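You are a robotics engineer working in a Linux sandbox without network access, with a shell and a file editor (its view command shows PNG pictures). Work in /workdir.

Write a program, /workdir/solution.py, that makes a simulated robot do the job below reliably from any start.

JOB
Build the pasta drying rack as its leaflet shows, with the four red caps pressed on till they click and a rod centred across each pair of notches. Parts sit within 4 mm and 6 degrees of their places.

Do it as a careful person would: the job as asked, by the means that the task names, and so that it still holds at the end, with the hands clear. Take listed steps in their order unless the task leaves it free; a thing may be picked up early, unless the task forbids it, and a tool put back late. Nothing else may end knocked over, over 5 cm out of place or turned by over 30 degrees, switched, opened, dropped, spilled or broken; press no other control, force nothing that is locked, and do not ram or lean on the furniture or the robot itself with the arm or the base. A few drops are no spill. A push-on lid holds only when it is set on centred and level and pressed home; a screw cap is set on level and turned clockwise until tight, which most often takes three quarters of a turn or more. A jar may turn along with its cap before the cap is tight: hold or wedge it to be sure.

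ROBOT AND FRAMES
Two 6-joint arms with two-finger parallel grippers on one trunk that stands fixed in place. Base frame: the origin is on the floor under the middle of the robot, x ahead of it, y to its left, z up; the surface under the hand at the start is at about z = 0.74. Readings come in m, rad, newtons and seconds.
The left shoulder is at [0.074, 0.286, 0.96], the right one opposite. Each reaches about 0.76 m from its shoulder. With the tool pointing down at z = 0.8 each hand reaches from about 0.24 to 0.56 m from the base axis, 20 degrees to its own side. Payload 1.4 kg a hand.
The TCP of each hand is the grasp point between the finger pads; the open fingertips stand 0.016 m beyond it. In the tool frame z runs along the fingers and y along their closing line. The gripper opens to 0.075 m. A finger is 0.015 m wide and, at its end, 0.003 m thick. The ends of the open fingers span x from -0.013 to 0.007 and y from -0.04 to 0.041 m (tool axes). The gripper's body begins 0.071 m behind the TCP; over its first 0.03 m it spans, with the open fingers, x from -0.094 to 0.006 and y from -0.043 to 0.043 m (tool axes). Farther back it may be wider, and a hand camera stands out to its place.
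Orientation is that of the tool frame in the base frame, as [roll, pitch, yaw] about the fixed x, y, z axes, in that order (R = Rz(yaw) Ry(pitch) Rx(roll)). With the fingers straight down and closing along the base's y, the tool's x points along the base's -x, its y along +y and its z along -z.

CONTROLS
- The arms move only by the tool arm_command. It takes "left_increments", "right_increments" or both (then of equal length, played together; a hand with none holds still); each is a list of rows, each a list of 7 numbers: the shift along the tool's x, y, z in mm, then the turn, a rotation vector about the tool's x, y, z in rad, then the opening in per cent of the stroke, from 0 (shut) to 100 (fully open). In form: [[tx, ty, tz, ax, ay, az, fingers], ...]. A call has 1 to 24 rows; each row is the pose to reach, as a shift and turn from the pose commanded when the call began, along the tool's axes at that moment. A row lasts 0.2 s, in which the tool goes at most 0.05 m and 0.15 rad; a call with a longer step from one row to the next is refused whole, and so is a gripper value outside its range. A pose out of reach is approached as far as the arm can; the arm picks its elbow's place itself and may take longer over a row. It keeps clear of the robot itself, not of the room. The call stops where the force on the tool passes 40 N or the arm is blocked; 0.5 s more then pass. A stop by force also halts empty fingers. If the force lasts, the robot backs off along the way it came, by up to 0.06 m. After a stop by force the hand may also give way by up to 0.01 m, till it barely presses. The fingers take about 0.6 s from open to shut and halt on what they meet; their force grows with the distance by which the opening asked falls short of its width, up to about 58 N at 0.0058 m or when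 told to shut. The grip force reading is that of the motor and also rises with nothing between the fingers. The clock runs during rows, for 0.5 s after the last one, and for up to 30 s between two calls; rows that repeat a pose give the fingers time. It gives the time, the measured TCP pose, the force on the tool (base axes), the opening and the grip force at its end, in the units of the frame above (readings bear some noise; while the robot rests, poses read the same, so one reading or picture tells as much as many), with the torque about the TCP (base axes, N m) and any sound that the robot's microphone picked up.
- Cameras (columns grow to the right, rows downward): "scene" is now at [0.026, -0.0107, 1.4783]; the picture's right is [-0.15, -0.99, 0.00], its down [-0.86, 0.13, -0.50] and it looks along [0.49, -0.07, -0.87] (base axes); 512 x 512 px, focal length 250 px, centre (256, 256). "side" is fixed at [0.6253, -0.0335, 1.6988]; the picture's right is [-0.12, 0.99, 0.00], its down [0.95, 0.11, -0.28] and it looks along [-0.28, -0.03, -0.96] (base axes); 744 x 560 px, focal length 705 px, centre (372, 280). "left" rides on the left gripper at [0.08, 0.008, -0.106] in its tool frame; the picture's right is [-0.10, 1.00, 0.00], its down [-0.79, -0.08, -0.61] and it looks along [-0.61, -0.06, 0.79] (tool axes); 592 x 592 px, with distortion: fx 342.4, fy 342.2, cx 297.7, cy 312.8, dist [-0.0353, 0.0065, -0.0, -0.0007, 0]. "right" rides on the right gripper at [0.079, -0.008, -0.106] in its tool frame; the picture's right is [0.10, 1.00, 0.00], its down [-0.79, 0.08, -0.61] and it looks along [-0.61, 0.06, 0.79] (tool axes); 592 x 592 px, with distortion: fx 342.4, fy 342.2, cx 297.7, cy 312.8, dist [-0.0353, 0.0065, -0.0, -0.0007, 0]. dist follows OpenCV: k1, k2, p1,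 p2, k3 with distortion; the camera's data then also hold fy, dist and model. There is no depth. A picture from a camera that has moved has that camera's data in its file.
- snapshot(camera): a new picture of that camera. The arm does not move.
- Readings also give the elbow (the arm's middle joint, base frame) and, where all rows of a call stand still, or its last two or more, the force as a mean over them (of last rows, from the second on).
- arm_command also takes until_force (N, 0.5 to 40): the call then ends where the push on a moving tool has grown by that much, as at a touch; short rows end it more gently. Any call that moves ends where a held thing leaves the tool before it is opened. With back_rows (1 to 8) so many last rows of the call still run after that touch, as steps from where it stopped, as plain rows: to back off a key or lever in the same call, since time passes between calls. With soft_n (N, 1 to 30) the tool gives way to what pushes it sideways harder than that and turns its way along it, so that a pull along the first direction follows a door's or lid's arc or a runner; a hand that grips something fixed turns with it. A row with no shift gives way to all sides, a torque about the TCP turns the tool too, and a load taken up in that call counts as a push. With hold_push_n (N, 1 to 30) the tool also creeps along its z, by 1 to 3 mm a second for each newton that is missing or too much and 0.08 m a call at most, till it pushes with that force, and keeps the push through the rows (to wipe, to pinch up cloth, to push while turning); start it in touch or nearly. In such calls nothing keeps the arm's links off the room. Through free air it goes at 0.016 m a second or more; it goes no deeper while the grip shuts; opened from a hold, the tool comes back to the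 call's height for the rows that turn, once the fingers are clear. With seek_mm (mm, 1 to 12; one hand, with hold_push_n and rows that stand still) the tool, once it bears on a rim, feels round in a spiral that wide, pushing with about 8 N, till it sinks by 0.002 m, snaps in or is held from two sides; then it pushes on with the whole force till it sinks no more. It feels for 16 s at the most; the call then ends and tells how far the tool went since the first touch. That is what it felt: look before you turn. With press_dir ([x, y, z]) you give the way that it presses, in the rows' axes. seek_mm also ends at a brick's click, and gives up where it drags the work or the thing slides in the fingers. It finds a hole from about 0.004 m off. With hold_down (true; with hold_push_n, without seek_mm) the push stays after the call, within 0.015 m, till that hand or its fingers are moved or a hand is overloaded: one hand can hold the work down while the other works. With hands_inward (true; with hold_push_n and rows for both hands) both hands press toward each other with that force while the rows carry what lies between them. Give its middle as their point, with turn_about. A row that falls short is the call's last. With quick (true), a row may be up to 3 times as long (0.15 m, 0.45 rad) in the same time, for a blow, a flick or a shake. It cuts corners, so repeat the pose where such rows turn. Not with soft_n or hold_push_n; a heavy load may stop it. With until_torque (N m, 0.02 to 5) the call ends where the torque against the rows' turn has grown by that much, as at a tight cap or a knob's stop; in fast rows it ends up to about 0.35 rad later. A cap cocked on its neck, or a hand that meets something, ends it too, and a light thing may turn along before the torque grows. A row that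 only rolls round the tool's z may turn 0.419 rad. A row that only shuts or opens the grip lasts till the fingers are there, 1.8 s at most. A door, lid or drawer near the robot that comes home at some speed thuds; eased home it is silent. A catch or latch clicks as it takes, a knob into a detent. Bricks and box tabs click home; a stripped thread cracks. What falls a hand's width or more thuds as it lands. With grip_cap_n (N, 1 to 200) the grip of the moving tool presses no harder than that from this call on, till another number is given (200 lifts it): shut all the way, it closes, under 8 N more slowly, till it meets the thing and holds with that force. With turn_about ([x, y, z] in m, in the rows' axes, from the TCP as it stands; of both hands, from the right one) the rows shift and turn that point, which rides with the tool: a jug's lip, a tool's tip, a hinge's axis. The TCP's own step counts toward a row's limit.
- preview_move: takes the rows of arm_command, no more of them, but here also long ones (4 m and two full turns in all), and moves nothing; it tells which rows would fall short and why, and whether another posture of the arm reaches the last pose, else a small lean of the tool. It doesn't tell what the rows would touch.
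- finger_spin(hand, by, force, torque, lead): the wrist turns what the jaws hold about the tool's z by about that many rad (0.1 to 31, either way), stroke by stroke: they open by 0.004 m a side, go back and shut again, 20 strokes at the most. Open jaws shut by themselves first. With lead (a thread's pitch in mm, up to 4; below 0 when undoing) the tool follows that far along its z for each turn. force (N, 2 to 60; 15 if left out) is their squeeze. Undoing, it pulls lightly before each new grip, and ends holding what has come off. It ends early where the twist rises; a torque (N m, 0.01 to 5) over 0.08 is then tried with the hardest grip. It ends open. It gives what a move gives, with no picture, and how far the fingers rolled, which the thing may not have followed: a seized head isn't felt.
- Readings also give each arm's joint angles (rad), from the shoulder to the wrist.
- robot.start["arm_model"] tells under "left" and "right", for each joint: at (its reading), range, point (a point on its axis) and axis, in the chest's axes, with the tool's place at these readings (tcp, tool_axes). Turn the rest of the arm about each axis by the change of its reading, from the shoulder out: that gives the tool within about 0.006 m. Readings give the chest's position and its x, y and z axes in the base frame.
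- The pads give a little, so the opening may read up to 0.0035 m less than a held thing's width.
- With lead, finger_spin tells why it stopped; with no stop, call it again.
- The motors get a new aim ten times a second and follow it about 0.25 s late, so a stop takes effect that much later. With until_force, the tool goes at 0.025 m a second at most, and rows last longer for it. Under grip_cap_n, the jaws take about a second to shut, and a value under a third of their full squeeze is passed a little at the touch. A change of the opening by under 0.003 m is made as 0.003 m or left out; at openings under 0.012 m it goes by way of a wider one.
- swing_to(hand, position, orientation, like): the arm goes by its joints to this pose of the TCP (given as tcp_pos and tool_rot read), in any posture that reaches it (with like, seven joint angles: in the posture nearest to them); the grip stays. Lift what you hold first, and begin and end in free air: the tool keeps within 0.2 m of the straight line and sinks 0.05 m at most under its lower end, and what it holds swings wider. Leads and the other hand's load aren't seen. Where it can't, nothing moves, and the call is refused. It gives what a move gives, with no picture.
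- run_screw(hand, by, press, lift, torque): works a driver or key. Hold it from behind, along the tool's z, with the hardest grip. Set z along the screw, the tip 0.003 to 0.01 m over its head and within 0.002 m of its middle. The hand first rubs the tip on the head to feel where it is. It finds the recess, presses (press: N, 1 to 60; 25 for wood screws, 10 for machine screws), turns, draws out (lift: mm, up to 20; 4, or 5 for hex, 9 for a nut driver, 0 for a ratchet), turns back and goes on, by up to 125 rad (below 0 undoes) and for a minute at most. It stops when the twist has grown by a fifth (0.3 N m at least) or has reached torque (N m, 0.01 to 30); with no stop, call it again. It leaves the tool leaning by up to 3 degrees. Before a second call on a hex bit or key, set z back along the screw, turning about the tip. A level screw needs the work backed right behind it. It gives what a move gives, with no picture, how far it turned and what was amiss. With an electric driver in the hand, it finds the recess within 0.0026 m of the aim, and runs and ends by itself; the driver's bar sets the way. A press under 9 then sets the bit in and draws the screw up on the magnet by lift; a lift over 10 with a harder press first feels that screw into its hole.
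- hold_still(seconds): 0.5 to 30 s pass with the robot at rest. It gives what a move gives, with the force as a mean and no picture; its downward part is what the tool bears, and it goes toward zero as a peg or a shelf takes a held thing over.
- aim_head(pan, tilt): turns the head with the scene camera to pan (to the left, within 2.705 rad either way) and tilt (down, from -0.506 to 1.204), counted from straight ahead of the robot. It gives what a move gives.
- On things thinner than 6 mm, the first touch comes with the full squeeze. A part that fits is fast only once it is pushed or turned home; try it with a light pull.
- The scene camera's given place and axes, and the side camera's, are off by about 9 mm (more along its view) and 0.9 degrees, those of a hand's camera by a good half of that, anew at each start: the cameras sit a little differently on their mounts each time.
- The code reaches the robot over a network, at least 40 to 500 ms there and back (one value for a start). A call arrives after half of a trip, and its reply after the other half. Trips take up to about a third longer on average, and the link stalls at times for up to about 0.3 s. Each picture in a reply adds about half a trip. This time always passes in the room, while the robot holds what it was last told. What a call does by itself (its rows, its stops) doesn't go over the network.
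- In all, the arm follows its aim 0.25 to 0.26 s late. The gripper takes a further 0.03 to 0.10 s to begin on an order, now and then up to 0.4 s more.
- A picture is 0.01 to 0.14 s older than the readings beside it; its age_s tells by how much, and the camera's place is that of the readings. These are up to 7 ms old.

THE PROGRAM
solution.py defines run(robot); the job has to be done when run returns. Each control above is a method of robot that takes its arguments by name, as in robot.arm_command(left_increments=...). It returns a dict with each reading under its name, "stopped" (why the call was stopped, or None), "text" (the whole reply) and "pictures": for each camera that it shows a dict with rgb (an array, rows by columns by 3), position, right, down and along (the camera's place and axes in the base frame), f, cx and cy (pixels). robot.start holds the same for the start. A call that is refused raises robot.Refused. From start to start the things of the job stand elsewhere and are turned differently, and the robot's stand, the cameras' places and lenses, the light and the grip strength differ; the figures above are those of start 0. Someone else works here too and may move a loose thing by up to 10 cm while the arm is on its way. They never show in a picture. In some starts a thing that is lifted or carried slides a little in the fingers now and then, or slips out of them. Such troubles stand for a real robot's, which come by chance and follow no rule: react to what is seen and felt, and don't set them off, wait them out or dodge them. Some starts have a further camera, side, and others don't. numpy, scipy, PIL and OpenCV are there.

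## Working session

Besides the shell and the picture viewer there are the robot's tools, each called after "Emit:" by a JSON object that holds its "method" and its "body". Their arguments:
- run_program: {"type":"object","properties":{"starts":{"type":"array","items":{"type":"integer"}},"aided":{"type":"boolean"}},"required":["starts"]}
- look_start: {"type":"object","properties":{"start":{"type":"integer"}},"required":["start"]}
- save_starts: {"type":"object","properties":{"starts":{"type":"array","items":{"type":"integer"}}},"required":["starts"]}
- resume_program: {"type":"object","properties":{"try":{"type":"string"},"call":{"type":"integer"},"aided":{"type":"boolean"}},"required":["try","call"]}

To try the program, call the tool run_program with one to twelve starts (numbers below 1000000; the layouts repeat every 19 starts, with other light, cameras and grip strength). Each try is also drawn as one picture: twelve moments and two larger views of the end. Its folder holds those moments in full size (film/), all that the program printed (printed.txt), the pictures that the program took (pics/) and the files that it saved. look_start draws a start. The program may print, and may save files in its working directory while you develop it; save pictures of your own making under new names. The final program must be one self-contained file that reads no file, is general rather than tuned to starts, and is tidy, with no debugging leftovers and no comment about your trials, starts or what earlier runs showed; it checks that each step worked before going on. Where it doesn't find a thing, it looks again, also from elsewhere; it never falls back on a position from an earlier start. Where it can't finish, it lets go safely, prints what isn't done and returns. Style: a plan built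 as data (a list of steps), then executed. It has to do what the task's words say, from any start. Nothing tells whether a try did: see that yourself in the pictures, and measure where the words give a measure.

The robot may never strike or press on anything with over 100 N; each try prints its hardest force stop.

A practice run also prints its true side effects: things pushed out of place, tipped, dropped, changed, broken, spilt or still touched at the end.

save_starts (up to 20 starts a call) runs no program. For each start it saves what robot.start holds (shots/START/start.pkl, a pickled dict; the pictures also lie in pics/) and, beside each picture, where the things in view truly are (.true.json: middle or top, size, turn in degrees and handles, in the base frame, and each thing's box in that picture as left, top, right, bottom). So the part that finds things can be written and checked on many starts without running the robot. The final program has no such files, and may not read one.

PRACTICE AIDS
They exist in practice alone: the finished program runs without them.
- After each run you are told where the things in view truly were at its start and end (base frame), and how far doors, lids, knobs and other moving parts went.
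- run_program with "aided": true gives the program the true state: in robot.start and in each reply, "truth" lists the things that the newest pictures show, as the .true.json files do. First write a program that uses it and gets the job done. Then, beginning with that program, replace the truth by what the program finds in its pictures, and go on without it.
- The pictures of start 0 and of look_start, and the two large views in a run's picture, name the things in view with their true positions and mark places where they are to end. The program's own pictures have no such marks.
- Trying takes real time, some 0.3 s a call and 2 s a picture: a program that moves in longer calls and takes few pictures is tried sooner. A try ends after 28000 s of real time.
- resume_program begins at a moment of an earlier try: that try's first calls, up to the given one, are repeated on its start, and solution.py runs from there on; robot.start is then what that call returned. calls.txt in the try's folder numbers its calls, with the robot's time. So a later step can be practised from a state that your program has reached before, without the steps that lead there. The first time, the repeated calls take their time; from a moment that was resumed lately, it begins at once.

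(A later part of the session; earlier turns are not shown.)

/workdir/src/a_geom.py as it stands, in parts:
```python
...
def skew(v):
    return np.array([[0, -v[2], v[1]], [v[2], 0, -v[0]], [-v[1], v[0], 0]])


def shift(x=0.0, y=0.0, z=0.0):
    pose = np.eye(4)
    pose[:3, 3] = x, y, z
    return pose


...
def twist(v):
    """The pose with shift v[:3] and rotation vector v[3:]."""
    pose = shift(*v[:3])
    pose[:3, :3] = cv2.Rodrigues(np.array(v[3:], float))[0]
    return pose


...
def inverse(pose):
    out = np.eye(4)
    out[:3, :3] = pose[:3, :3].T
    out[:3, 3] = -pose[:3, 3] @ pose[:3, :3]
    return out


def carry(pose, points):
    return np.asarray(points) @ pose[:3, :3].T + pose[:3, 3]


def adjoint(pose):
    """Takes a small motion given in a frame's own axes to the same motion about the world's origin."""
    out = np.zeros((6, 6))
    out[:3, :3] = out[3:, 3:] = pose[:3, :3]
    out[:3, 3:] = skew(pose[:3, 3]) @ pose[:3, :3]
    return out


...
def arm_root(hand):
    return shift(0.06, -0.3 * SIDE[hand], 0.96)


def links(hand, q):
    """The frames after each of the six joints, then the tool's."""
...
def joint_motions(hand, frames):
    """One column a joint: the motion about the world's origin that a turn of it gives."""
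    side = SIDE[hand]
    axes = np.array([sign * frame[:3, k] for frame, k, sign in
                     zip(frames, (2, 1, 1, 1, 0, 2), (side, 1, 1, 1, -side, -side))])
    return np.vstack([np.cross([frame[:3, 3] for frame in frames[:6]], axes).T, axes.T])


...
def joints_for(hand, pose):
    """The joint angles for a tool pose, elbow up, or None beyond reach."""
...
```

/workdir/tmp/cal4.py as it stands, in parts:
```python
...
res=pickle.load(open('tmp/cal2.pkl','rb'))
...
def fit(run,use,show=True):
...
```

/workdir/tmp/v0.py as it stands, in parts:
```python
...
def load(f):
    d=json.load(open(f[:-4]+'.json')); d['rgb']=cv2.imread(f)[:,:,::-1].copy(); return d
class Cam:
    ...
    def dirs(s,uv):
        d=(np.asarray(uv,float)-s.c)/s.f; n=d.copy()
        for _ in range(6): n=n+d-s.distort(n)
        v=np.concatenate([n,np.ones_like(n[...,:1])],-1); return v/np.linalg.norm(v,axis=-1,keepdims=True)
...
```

View /workdir/tmp/m.png

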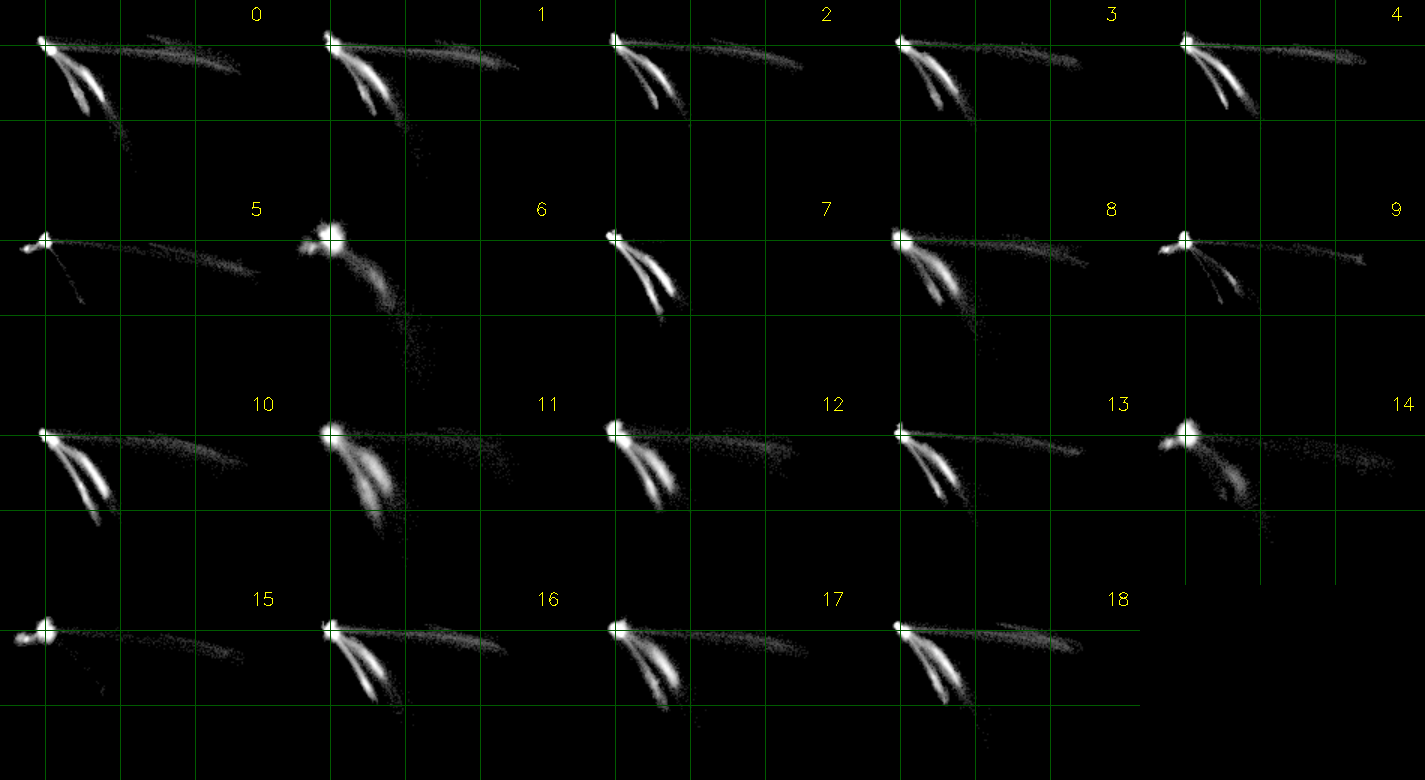

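View /workdir/tmp/m2.png

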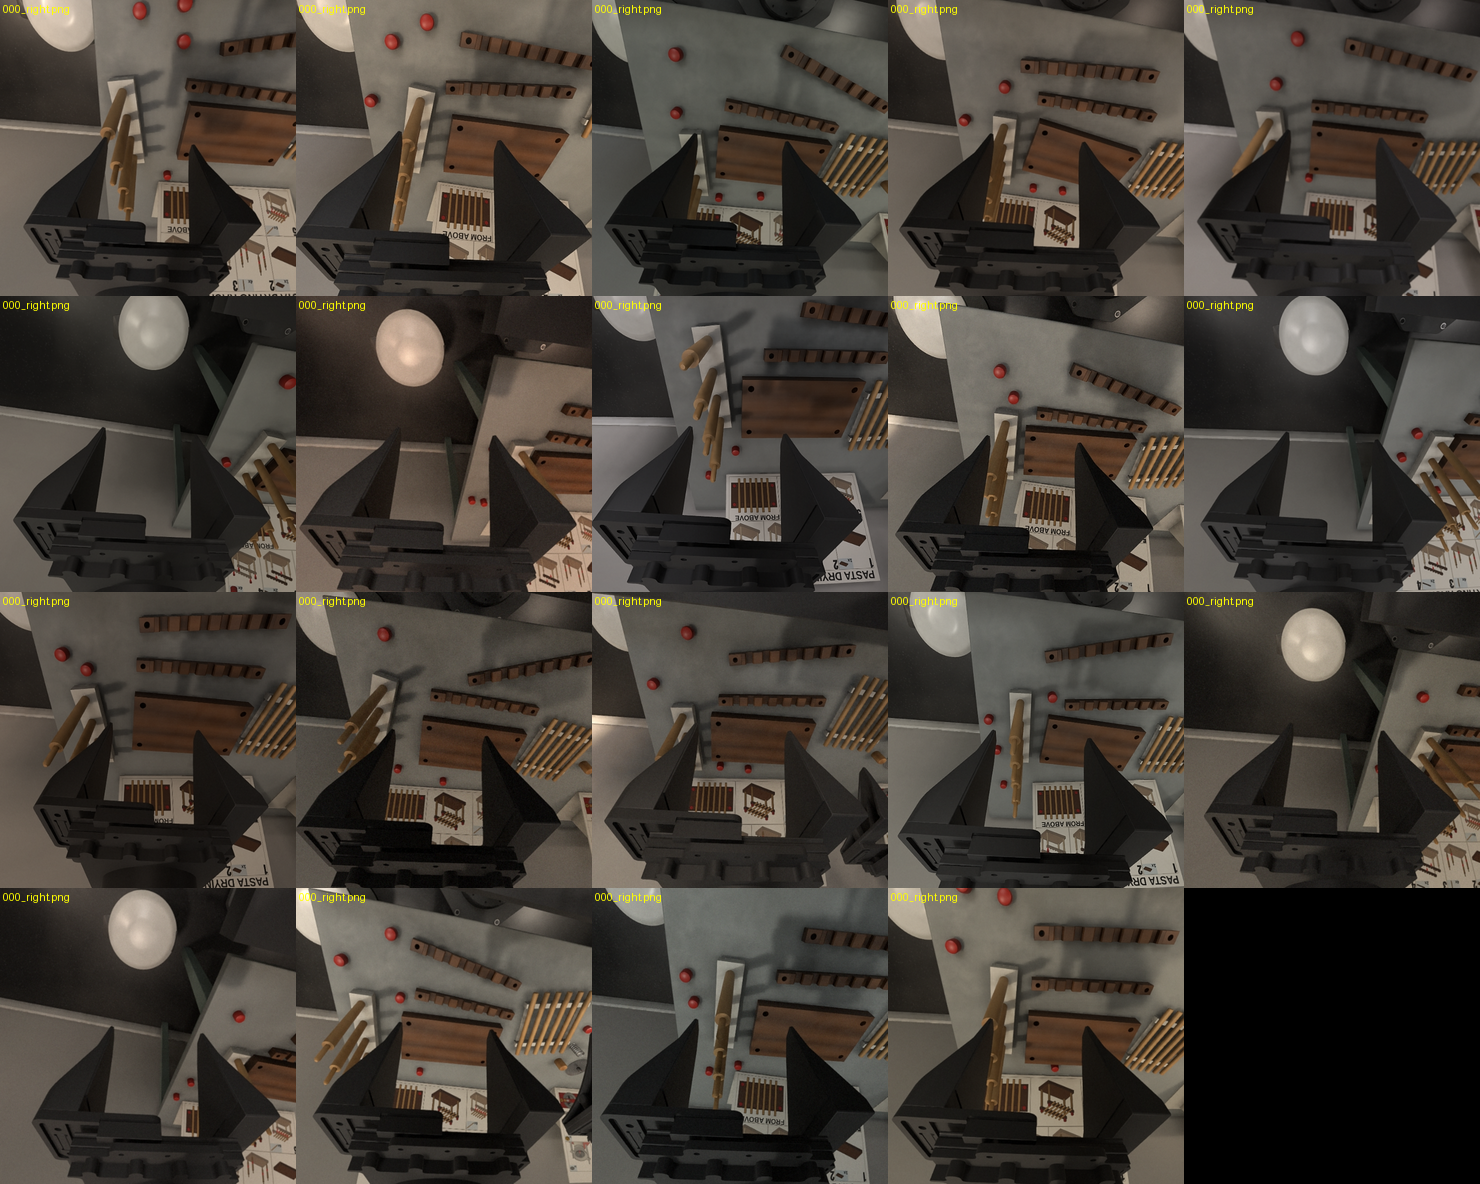

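```bash
cd /workdir; cat > tmp/f2.py <<'E'
exec(open('/workdir/tmp/cal4.py').read().split("if __name__")[0])
L=pickle.load(open('runs/007_start3/log.pkl','rb')); print('wall',sum(r.get('wall',0) for n,a,r in L),L[-1][2]['clock'],len(L))
use=['off','mp','mr','back','gain','sag','bp','br']
for run,(obs,v,st) in res.items():
    x=fit(run,use,show=(run=='004_start3')); N=42
    for k,h in enumerate(['left','right']):
        e=x[9+N*k:][:N]; o=[o for o in obs if o['h']==h][0]; cp=o['M'][0]+e[6:9]; cR=Ro.from_rotvec(e[9:12]).as_matrix()@o['M'][1]
        m=np.max([cv2.imread(f)[...,1] for f in glob.glob(f'runs/{run}/pics/*_{h}.png')],0).astype(float)
        dark=m<(np.median(m[:200])+np.median(m[430:460,90:130]))/2; dark[:230]=0
        tips=[]
        for a,b in((100,297),(297,500)):
            r=np.nonzero(dark[:,a:b].any(1))[0][0]; tips.append([a+np.nonzero(dark[r:r+3,a:b])[1].mean(),r-0.5])
        D=o['cam'].dirs(tips)@cR.T
        A=np.zeros((6,5)); b=np.zeros(6); A[:3,:3]=A[3:,:3]=np.eye(3); A[:3,3]=-D[0]; A[3:,4]=-D[1]; b[:3]=cp+[0,0.039,0]; b[3:]=cp-[0,0.039,0]
        s=np.linalg.lstsq(A,b,rcond=None)[0]; print(h,'tip',s[:3]*1000,'mount err',e[6:9]*1000,'nominal',o['M'][0],Ro.from_matrix(o['M'][1]).as_rotvec())
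        if run=='004_start3' and h=='right':
            cp=cp-(s[:3]-[0.007,0,0.016]); px=np.array([[497,67],[415,158],[165,360],[100,463],[55,522],[1018,207],[1268,455],[1305,517],[1133,512],[700,520],[700,640],[1087,622]])/2.4+[0,240]-0.3
            D=o['cam'].dirs(px)@cR.T; print('near face',((cp+D*((0.0065-cp[0])/D[:,:1]))*1000).round(1).tolist())
            px=np.array([[507,110],[490,280],[455,485],[919,150],[917,350],[919,610]])/2.4+[0,240]; D=o['cam'].dirs(px)@cR.T; print('inner',((cp+D*((np.sign(D[:,1:2])*0.0375-cp[1])/D[:,1:2]))*1000).round(1).tolist())
E
python3 tmp/f2.py
```

```text
wall 39.40826773643494 62.5 49
004_start0 ['off', 'mp', 'mr', 'back', 'gain', 'sag', 'bp', 'br'] rms px 0.297
left tip [ 6.0729 -0.2729 10.6904] mount err [-1.6206 -1.9061 -1.1819] nominal [ 0.0795  0.0073 -0.1067] [-0.498  -0.547   1.6024]
right tip [ 6.1237 -0.2961 13.4441] mount err [ 6.953  -1.542  -7.9883] nominal [ 0.0799 -0.0076 -0.1057] [-0.5347 -0.484   1.4159]
004_start3 ['off', 'mp', 'mr', 'back', 'gain', 'sag', 'bp', 'br'] rms px 0.485
    off [-11.6 -19.6  35.3 -87.5 -33.2  56.2] mp [-6.4  0.9  7.2] mr [-0.7 11.1 -1. ] sag [  0.    4.1  -3.9   8.3 -15.8  13. ] back [-1.6 -0.2 -0.4 -0.5 -1.1 -0.9] bp [-18.8   2.5   1.6] br [  9.1 -21.1   2.9] gain [ -2.2 -27.6   3.8   8.4  -1.8  -3.9]
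    off [  7.    1.4 -12.4  26.6  34.2 -22. ] mp [ 2.5 -2.4 -1.2] mr [-2.9 -1.3  0.5] sag [  0.    3.4  -1.5   2.7  74.7 -13.5] back [-2.5 -0.9 -0.6 -0.4 -1.5 -0.5] bp [ 1.9  3.1 -2.4] br [  1.6 -24.6   1.7] gain [  5.  -23.5   0.8  -4.5  29.5   0.7]
left tip [ 5.2841  1.0298 12.7061] mount err [-6.3908  0.9297  7.1949] nominal [ 0.0794  0.0086 -0.1069] [-0.4973 -0.5478  1.6025]
right tip [ 7.3215 -1.2531 15.5343] mount err [ 2.5495 -2.3511 -1.1784] nominal [ 0.0795 -0.0079 -0.1052] [-0.5346 -0.4845  1.4153]
near face [[6.5, -38.8, 16.7], [6.5, -45.1, -10.2], [6.5, -61.3, -48.9], [6.5, -61.1, -61.5], [6.5, -61.7, -67.6], [6.5, 45.0, -11.2], [6.5, 62.0, -53.3], [6.5, 62.1, -60.8], [6.5, 42.5, -61.0], [6.5, -2.9, -63.8], [6.5, -2.8, -75.0], [6.5, 33.3, -72.4]]
inner [[-2.6, -37.5, 17.0], [-24.0, -37.5, -4.5], [-37.8, -37.5, -35.5], [-3.0, 37.5, 15.1], [-26.2, 37.5, -12.3], [-50.6, 37.5, -45.9]]
004_start8 ['off', 'mp', 'mr', 'back', 'gain', 'sag', 'bp', 'br'] rms px 0.385
left tip [ 4.8685 -1.0744 17.6594] mount err [-8.0661  0.131  13.939 ] nominal [ 0.0787  0.0073 -0.1065] [-0.4968 -0.5464  1.6031]
right tip [ 6.6454  1.1251 15.7741] mount err [ 4.7261  2.8618 -0.1522] nominal [ 0.0799 -0.0082 -0.1056] [-0.5347 -0.4824  1.4164]
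004_start19 ['off', 'mp', 'mr', 'back', 'gain', 'sag', 'bp', 'br'] rms px 0.184
left tip [ 5.197  -0.748  11.2764] mount err [-1.3917 -2.2589  4.81  ] nominal [ 0.0792  0.0071 -0.1067] [-0.4959 -0.5465  1.6009]
right tip [ 6.9844  0.0198 14.5211] mount err [-1.6358 -0.8554  0.4793] nominal [ 0.08   -0.0078 -0.1057] [-0.5337 -0.4825  1.4147]
```

```bash
cd /workdir; cat > src/b_shapes.py <<'E'

# ---------------------------------------------------------------- shapes

TAN, BROWN, RED, BRIGHT, OTHER = range(5)


class Solid:
    """A convex piece: corners for its outline, face planes for rays and gaps, and points on its skin."""

    def __init__(self, corners, every=1, spacing=0.007):
        self.corners = np.array(corners, float)
        hull = ConvexHull(self.corners[::every])
        self.planes = np.unique(hull.equations.round(6), axis=0)
        skin = []
        for a, b, c in hull.points[hull.simplices]:
            n = int(max(np.linalg.norm(b - a), np.linalg.norm(c - a), np.linalg.norm(c - b)) / spacing) + 1
            u, v = np.nonzero(np.add.outer(np.arange(n + 1), np.arange(n + 1)) <= n)
            skin.append(a + np.outer(u / n, b - a) + np.outer(v / n, c - a))
        skin = np.vstack(skin)
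        skin = skin[np.argsort(-np.linalg.norm(skin - skin.mean(0), axis=1))]
        self.skin = skin[np.unique(np.floor(skin / spacing), axis=0, return_index=True)[1]]


class Shape:
    """A thing of one colour, made of convex pieces, with round holes (x, y, z, radius) in its top."""

    def __init__(self, colour, solids, holes=()):
        self.colour, self.solids, self.holes = colour, solids, holes
        self.planes = np.vstack([solid.planes for solid in solids])
        self.counts = [len(solid.planes) for solid in solids]
        self.skin = np.vstack([solid.skin for solid in solids])


def box(xs, ys, zs, spacing=0.007):
    return Solid(list(itertools.product(xs, ys, zs)), spacing=spacing)


def circle(radius, z=0.0, n=48):
    angles = np.arange(n) * 2 * np.pi / n
    return np.c_[radius * np.cos(angles), radius * np.sin(angles), np.full(n, z)]


def lathe(*profile, centre=(0, 0, 0), spacing=0.007):
    """A turned piece with (radius, z) along its profile."""
    return Solid(np.vstack([circle(radius, z) for radius, z in profile]) + centre, 4, spacing)


def tube(radius, low, high):
    return lathe(*[(radius, z) for z in np.linspace(low, high, 5)])


# The base's origin is the middle of its top, a post's its lower shoulder, a rail's and a cap's the middle of the
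# underside, a rod's its middle. Posts, caps and rods have their axis along z, rails and the base their length along y.
TABLE_Z = 0.74
BASE_HEIGHT, HOLE_X, HOLE_Y = 0.028, 0.052, 0.110
TENON, POST_BODY, PIN = 0.020, 0.150, 0.035
POST_RADIUS, PIN_RADIUS = 0.009, 0.004
RAIL_HEIGHT, NOTCH_FLOOR, NOTCH_PITCH, NOTCH_WIDTH, CHAMFER = 0.022, 0.011, 0.033, 0.0134, 0.0015
NOTCHES = NOTCH_PITCH * (np.arange(6) - 2.5)
CAP_RADIUS, CAP_HEIGHT = 0.011, 0.021
ROD_RADIUS, ROD_LENGTH = 0.006, 0.19
CORNERS = [(x * HOLE_X, y * HOLE_Y) for x, y in ((1, 1), (1, -1), (-1, 1), (-1, -1))]


def tooth(low, high):
    """The stretch of a rail between two notches, or between a notch and the rail's end."""
    tops = [y if abs(y) > HOLE_Y else y + inward * CHAMFER for y, inward in ((low, 1), (high, -1))]
    section = [(y, z) for y in (low, high) for z in (0.0, RAIL_HEIGHT - CHAMFER)] + [(y, RAIL_HEIGHT) for y in tops]
    return Solid([(x, y, z) for x in (-0.01, 0.01) for y, z in section])


def rail_solids():
    walls = np.r_[-0.122, np.add.outer(NOTCHES, [-NOTCH_WIDTH / 2, NOTCH_WIDTH / 2]).ravel(), 0.122]
    return [box((-0.01, 0.01), (-0.122, 0.122), (0, NOTCH_FLOOR))] + [tooth(*ends) for ends in walls.reshape(-1, 2)]


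BASE = Shape(BROWN, [box((-0.07, 0.07), (-0.128, 0.128), (-BASE_HEIGHT, 0), 0.03)],
             [(x, y, 0.0, 0.006) for x, y in CORNERS])
POST = Shape(TAN, [tube(POST_RADIUS, 0, POST_BODY),
                   lathe((0.003, -TENON), (0.0055, -TENON + 0.005), (0.0055, 0)),
                   lathe((PIN_RADIUS, POST_BODY), (PIN_RADIUS, POST_BODY + PIN - 0.004), (0.002, POST_BODY + PIN))])
RAIL = Shape(BROWN, rail_solids(), [(0.0, y, RAIL_HEIGHT, 0.0044) for y in (-HOLE_Y, HOLE_Y)])
CAP = Shape(RED, [lathe((CAP_RADIUS, 0), (CAP_RADIUS, 0.017), (0.008, 0.0195), (0.003, CAP_HEIGHT))])
ROD = Shape(TAN, [tube(ROD_RADIUS, -ROD_LENGTH / 2, ROD_LENGTH / 2)])

# A finger in the tool's axes, its inner face at y = 0: (z, x of its far edge, thickness) from the tip back.
FINGER_SECTIONS = [(0.016, -0.005, 0.003), (-0.0105, -0.026, 0.0075), (-0.03, -0.05, 0.0155), (-0.042, -0.094, 0.021),
                   (-0.068, -0.094, 0.026)]
FINGER_TIPS = np.array([[0.0065, -0.039, 0.016], [0.0065, 0.039, 0.016]])
STROKE = 0.075


def finger(side):
    pieces = zip(FINGER_SECTIONS, FINGER_SECTIONS[1:])
    return Shape(OTHER, [Solid([(x, side * y, z) for z, far, thick in ends for x in (far, 0.007) for y in (0, thick)],
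                               spacing=0.005 if ends[0][0] > 0 else 0.01) for ends in pieces])


FINGERS = {side: finger(side) for side in (-1, 1)}
PALM = Shape(OTHER, [box((-0.1, 0.007), (-0.043, 0.043), (-0.095, -0.062), 0.012),
                     lathe((0.031, -0.2), (0.031, -0.095), centre=(-0.044, 0, 0), spacing=0.02)])
CAMERA = Shape(OTHER, [box((0.068, 0.104), (-0.022, 0.022), (-0.132, -0.098), 0.012),
                       box((-0.02, 0.07), (-0.012, 0.012), (-0.122, -0.106), 0.012)])
WRIST = Shape(OTHER, [box((-0.035, 0.09), (-0.035, 0.035), (-0.108, 0.035), 0.025)])
LOWER_ARM = Shape(OTHER, [box((-0.03, FOREARM), (-0.035, 0.035), (0.0, 0.095), 0.03)])
TABLE = Shape(OTHER, [box((0, 1.2), (-1, 1), (0.6, TABLE_Z), 1.0)])
PEDESTAL = Shape(OTHER, [lathe((0.06, -0.25), (0.06, 0.04), spacing=0.1)])


def arm_pieces(hand, q, opening, tool=None):
    """The shapes of a hand and its lower arm, each with its pose."""
    frames = links(hand, q)
    tool = frames[-1] if tool is None else tool
    return [(FINGERS[side], tool @ shift(y=side * opening / 2)) for side in FINGERS] + [
        (PALM, tool), (CAMERA, tool), (WRIST, frames[3]), (LOWER_ARM, frames[2])]


class Scene:
    """Shapes at their poses, to cast rays at and to measure gaps to."""

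    def __init__(self, pieces):
        self.planes = np.vstack([shape.planes @ inverse(pose) for shape, pose in pieces]).astype(np.float32)
        self.starts = np.cumsum([0] + [count for shape, _ in pieces for count in shape.counts])[:-1]
        self.piece_of = np.repeat(np.arange(len(pieces)), [len(shape.counts) for shape, _ in pieces])
        self.colours = np.array([shape.colour for shape, _ in pieces] + [OTHER])

    def hit(self, eye, rays):
        """For each ray the number of the piece that it meets first (-1 for none), and how far off."""
        height = (self.planes[:, :3] @ eye + self.planes[:, 3]).astype(np.float32)[:, None]
        slope = self.planes[:, :3] @ rays.T.astype(np.float32)
        slope[slope == 0] = 1e-9
        reach = -height / slope
        enter = np.maximum.reduceat(np.where(slope < 0, reach, -np.inf), self.starts)
        leave = np.minimum.reduceat(np.where(slope > 0, reach, np.inf), self.starts)
        enter[(enter > leave) | (enter < 0)] = np.inf
        distance = enter.min(0)
        return np.where(np.isfinite(distance), self.piece_of[enter.argmin(0)], -1), distance

    def gaps(self, points):
        """How far each point is from the nearest piece, at least."""
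        heights = self.planes[:, :3] @ points.T.astype(np.float32) + self.planes[:, 3:]
        return np.maximum.reduceat(heights, self.starts).min(0)

E
cat > src/c_belief.py <<'E'

# ---------------------------------------------------------------- the estimate

class Belief:
    """A Kalman filter over blocks of unknowns."""

    def __init__(self):
        self.mean, self.cov = np.zeros(0), np.zeros((0, 0))

    def block(self, sigma):
        """Adds unknowns of mean zero and gives their indices."""
        index = len(self.mean) + np.arange(len(sigma))
        self.mean, self.cov = np.pad(self.mean, (0, len(sigma))), np.pad(self.cov, (0, len(sigma)))
        self.cov[index, index] = np.square(sigma)
        return index

    def remake(self, index, source, sigma):
        """Lets a block's error be a linear function of the present errors (rows of source), plus new noise."""
        cross = source @ self.cov
        self.cov[index, :], self.cov[:, index] = cross, cross.T
        self.cov[np.ix_(index, index)] = cross @ source.T + np.diag(np.square(sigma))

    def fade(self, index, keep, sigma):
        """Keeps a share of what is known of a block, and adds new noise."""
        self.mean[index] *= keep
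        self.remake(index, np.eye(len(self.mean))[index] * np.reshape(keep, (-1, 1)), sigma)

    def observe(self, misfit, rounds=3):
        """Takes in measurements: misfit() gives their errors in standard deviations, and the errors' derivatives."""
        prior = self.mean.copy()
        for _ in range(rounds):
            error, slope = misfit()
            cross = self.cov @ slope.T
            gain = np.linalg.solve(slope @ cross + np.eye(len(error)), cross.T).T
            self.mean = prior + gain @ (slope @ (self.mean - prior) - error)
        self.cov -= gain @ cross.T
        self.cov = (self.cov + self.cov.T) / 2

    def tie(self, first, point, second, target, sigma):
        """States that a point of one frame lies at a point of another, within sigma along the other's axes."""
        def misfit():
            (a, slope_a), (b, slope_b) = first.linearised(), second.linearised()
            at = carry(a, point)
            slope = b[:3, :3].T @ np.c_[np.eye(3), -skew(at)] @ (slope_a - slope_b)
            return (carry(inverse(b), at) - target) / sigma, slope / np.reshape(sigma, (3, 1))
        self.observe(misfit, 2)


class Frame:
    """A pose, known more or less well, relative to a parent frame or to the world."""

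    def __init__(self, belief, parent, local, sigma):
        self.belief, self.index = belief, belief.block(np.zeros(6))
        self.put(parent, local, sigma)

    def put(self, parent, local, sigma):
        """Starts afresh from this guess."""
        self.parent, self.anchor = parent, local
        self.belief.fade(self.index, 0.0, sigma)

    def loosen(self, sigma):
        self.belief.fade(self.index, 1.0, sigma)

    def hand_over(self, parent, sigma):
        """Stays where it is, but goes with another parent from now on."""
        pose, slope = self.linearised()
        above, slope_above = parent.linearised() if parent else (np.eye(4), 0.0)
        self.parent, self.anchor = parent, inverse(above) @ pose
        self.belief.mean[self.index] = 0
        self.belief.remake(self.index, adjoint(inverse(pose)) @ (slope - slope_above), sigma)

    @property
    def local(self):
        return self.anchor @ twist(self.belief.mean[self.index])

    @property
    def pose(self):
        return self.parent.pose @ self.local if self.parent else self.local

    def linearised(self):
        """The pose, and how it moves about the world's origin with each unknown."""
        above, slope = self.parent.linearised() if self.parent else (np.eye(4), np.zeros((6, len(self.belief.mean))))
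        pose = above @ self.local
        slope[:, self.index] += adjoint(pose)
        return pose, slope


JOINT_PLAY = np.array([0.0025, 0.0015, 0.0015, 0.0015, 0.0015, 0.0015])
MID_POSTURE = np.array([0.5, 0.4, 1.4, 1.0, 1.57, 0.3])


class Stance:
    """Where a tool truly is at given joint readings. The joints have offsets, scale errors and play."""

    def __init__(self, belief, hand, q, errors=None):
        self.belief, self.hand, self.q = belief, hand, q
        self.errors = errors or (Frame(belief, None, arm_root(hand), [0.004, 0.004, 0.004, 0.015, 0.025, 0.002]),
                                 belief.block(np.full(6, 0.04)), belief.block(np.full(6, 0.015)))
        self.play = belief.block(JOINT_PLAY)

    def move_to(self, q):
        keep = np.exp(-np.abs(q - self.q) / 0.02 - np.abs(q - self.q).max() / 0.3)
        self.belief.fade(self.play, keep, JOINT_PLAY * np.sqrt(1 - keep ** 2))
        self.q = q

    def true_joints(self, q):
        _, offset, scale = self.errors
        mean = self.belief.mean
        return q + mean[offset] + mean[scale] * (q - MID_POSTURE) + mean[self.play]

    def pose_at(self, q):
        return self.errors[0].pose @ inverse(arm_root(self.hand)) @ links(self.hand, self.true_joints(q))[-1]

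    def readings_for(self, pose):
        """The joint readings at which the tool truly has this pose, or None beyond reach."""
        true = joints_for(self.hand, arm_root(self.hand) @ inverse(self.errors[0].pose) @ pose)
        return None if true is None else 2 * true - self.true_joints(2 * true - self.true_joints(true)) + (
            true - self.true_joints(true))

    @property
    def pose(self):
        return self.pose_at(self.q)

    def linearised(self):
        root, offset, scale = self.errors
        pose, slope = root.linearised()
        lean = pose @ inverse(arm_root(self.hand))
        frames = links(self.hand, self.true_joints(self.q))
        motions = adjoint(lean) @ joint_motions(self.hand, frames)
        slope[:, offset] = slope[:, self.play] = motions
        slope[:, scale] = motions * (self.q - MID_POSTURE)
        return lean @ frames[-1], slope

E
```

```text
(no output)
```

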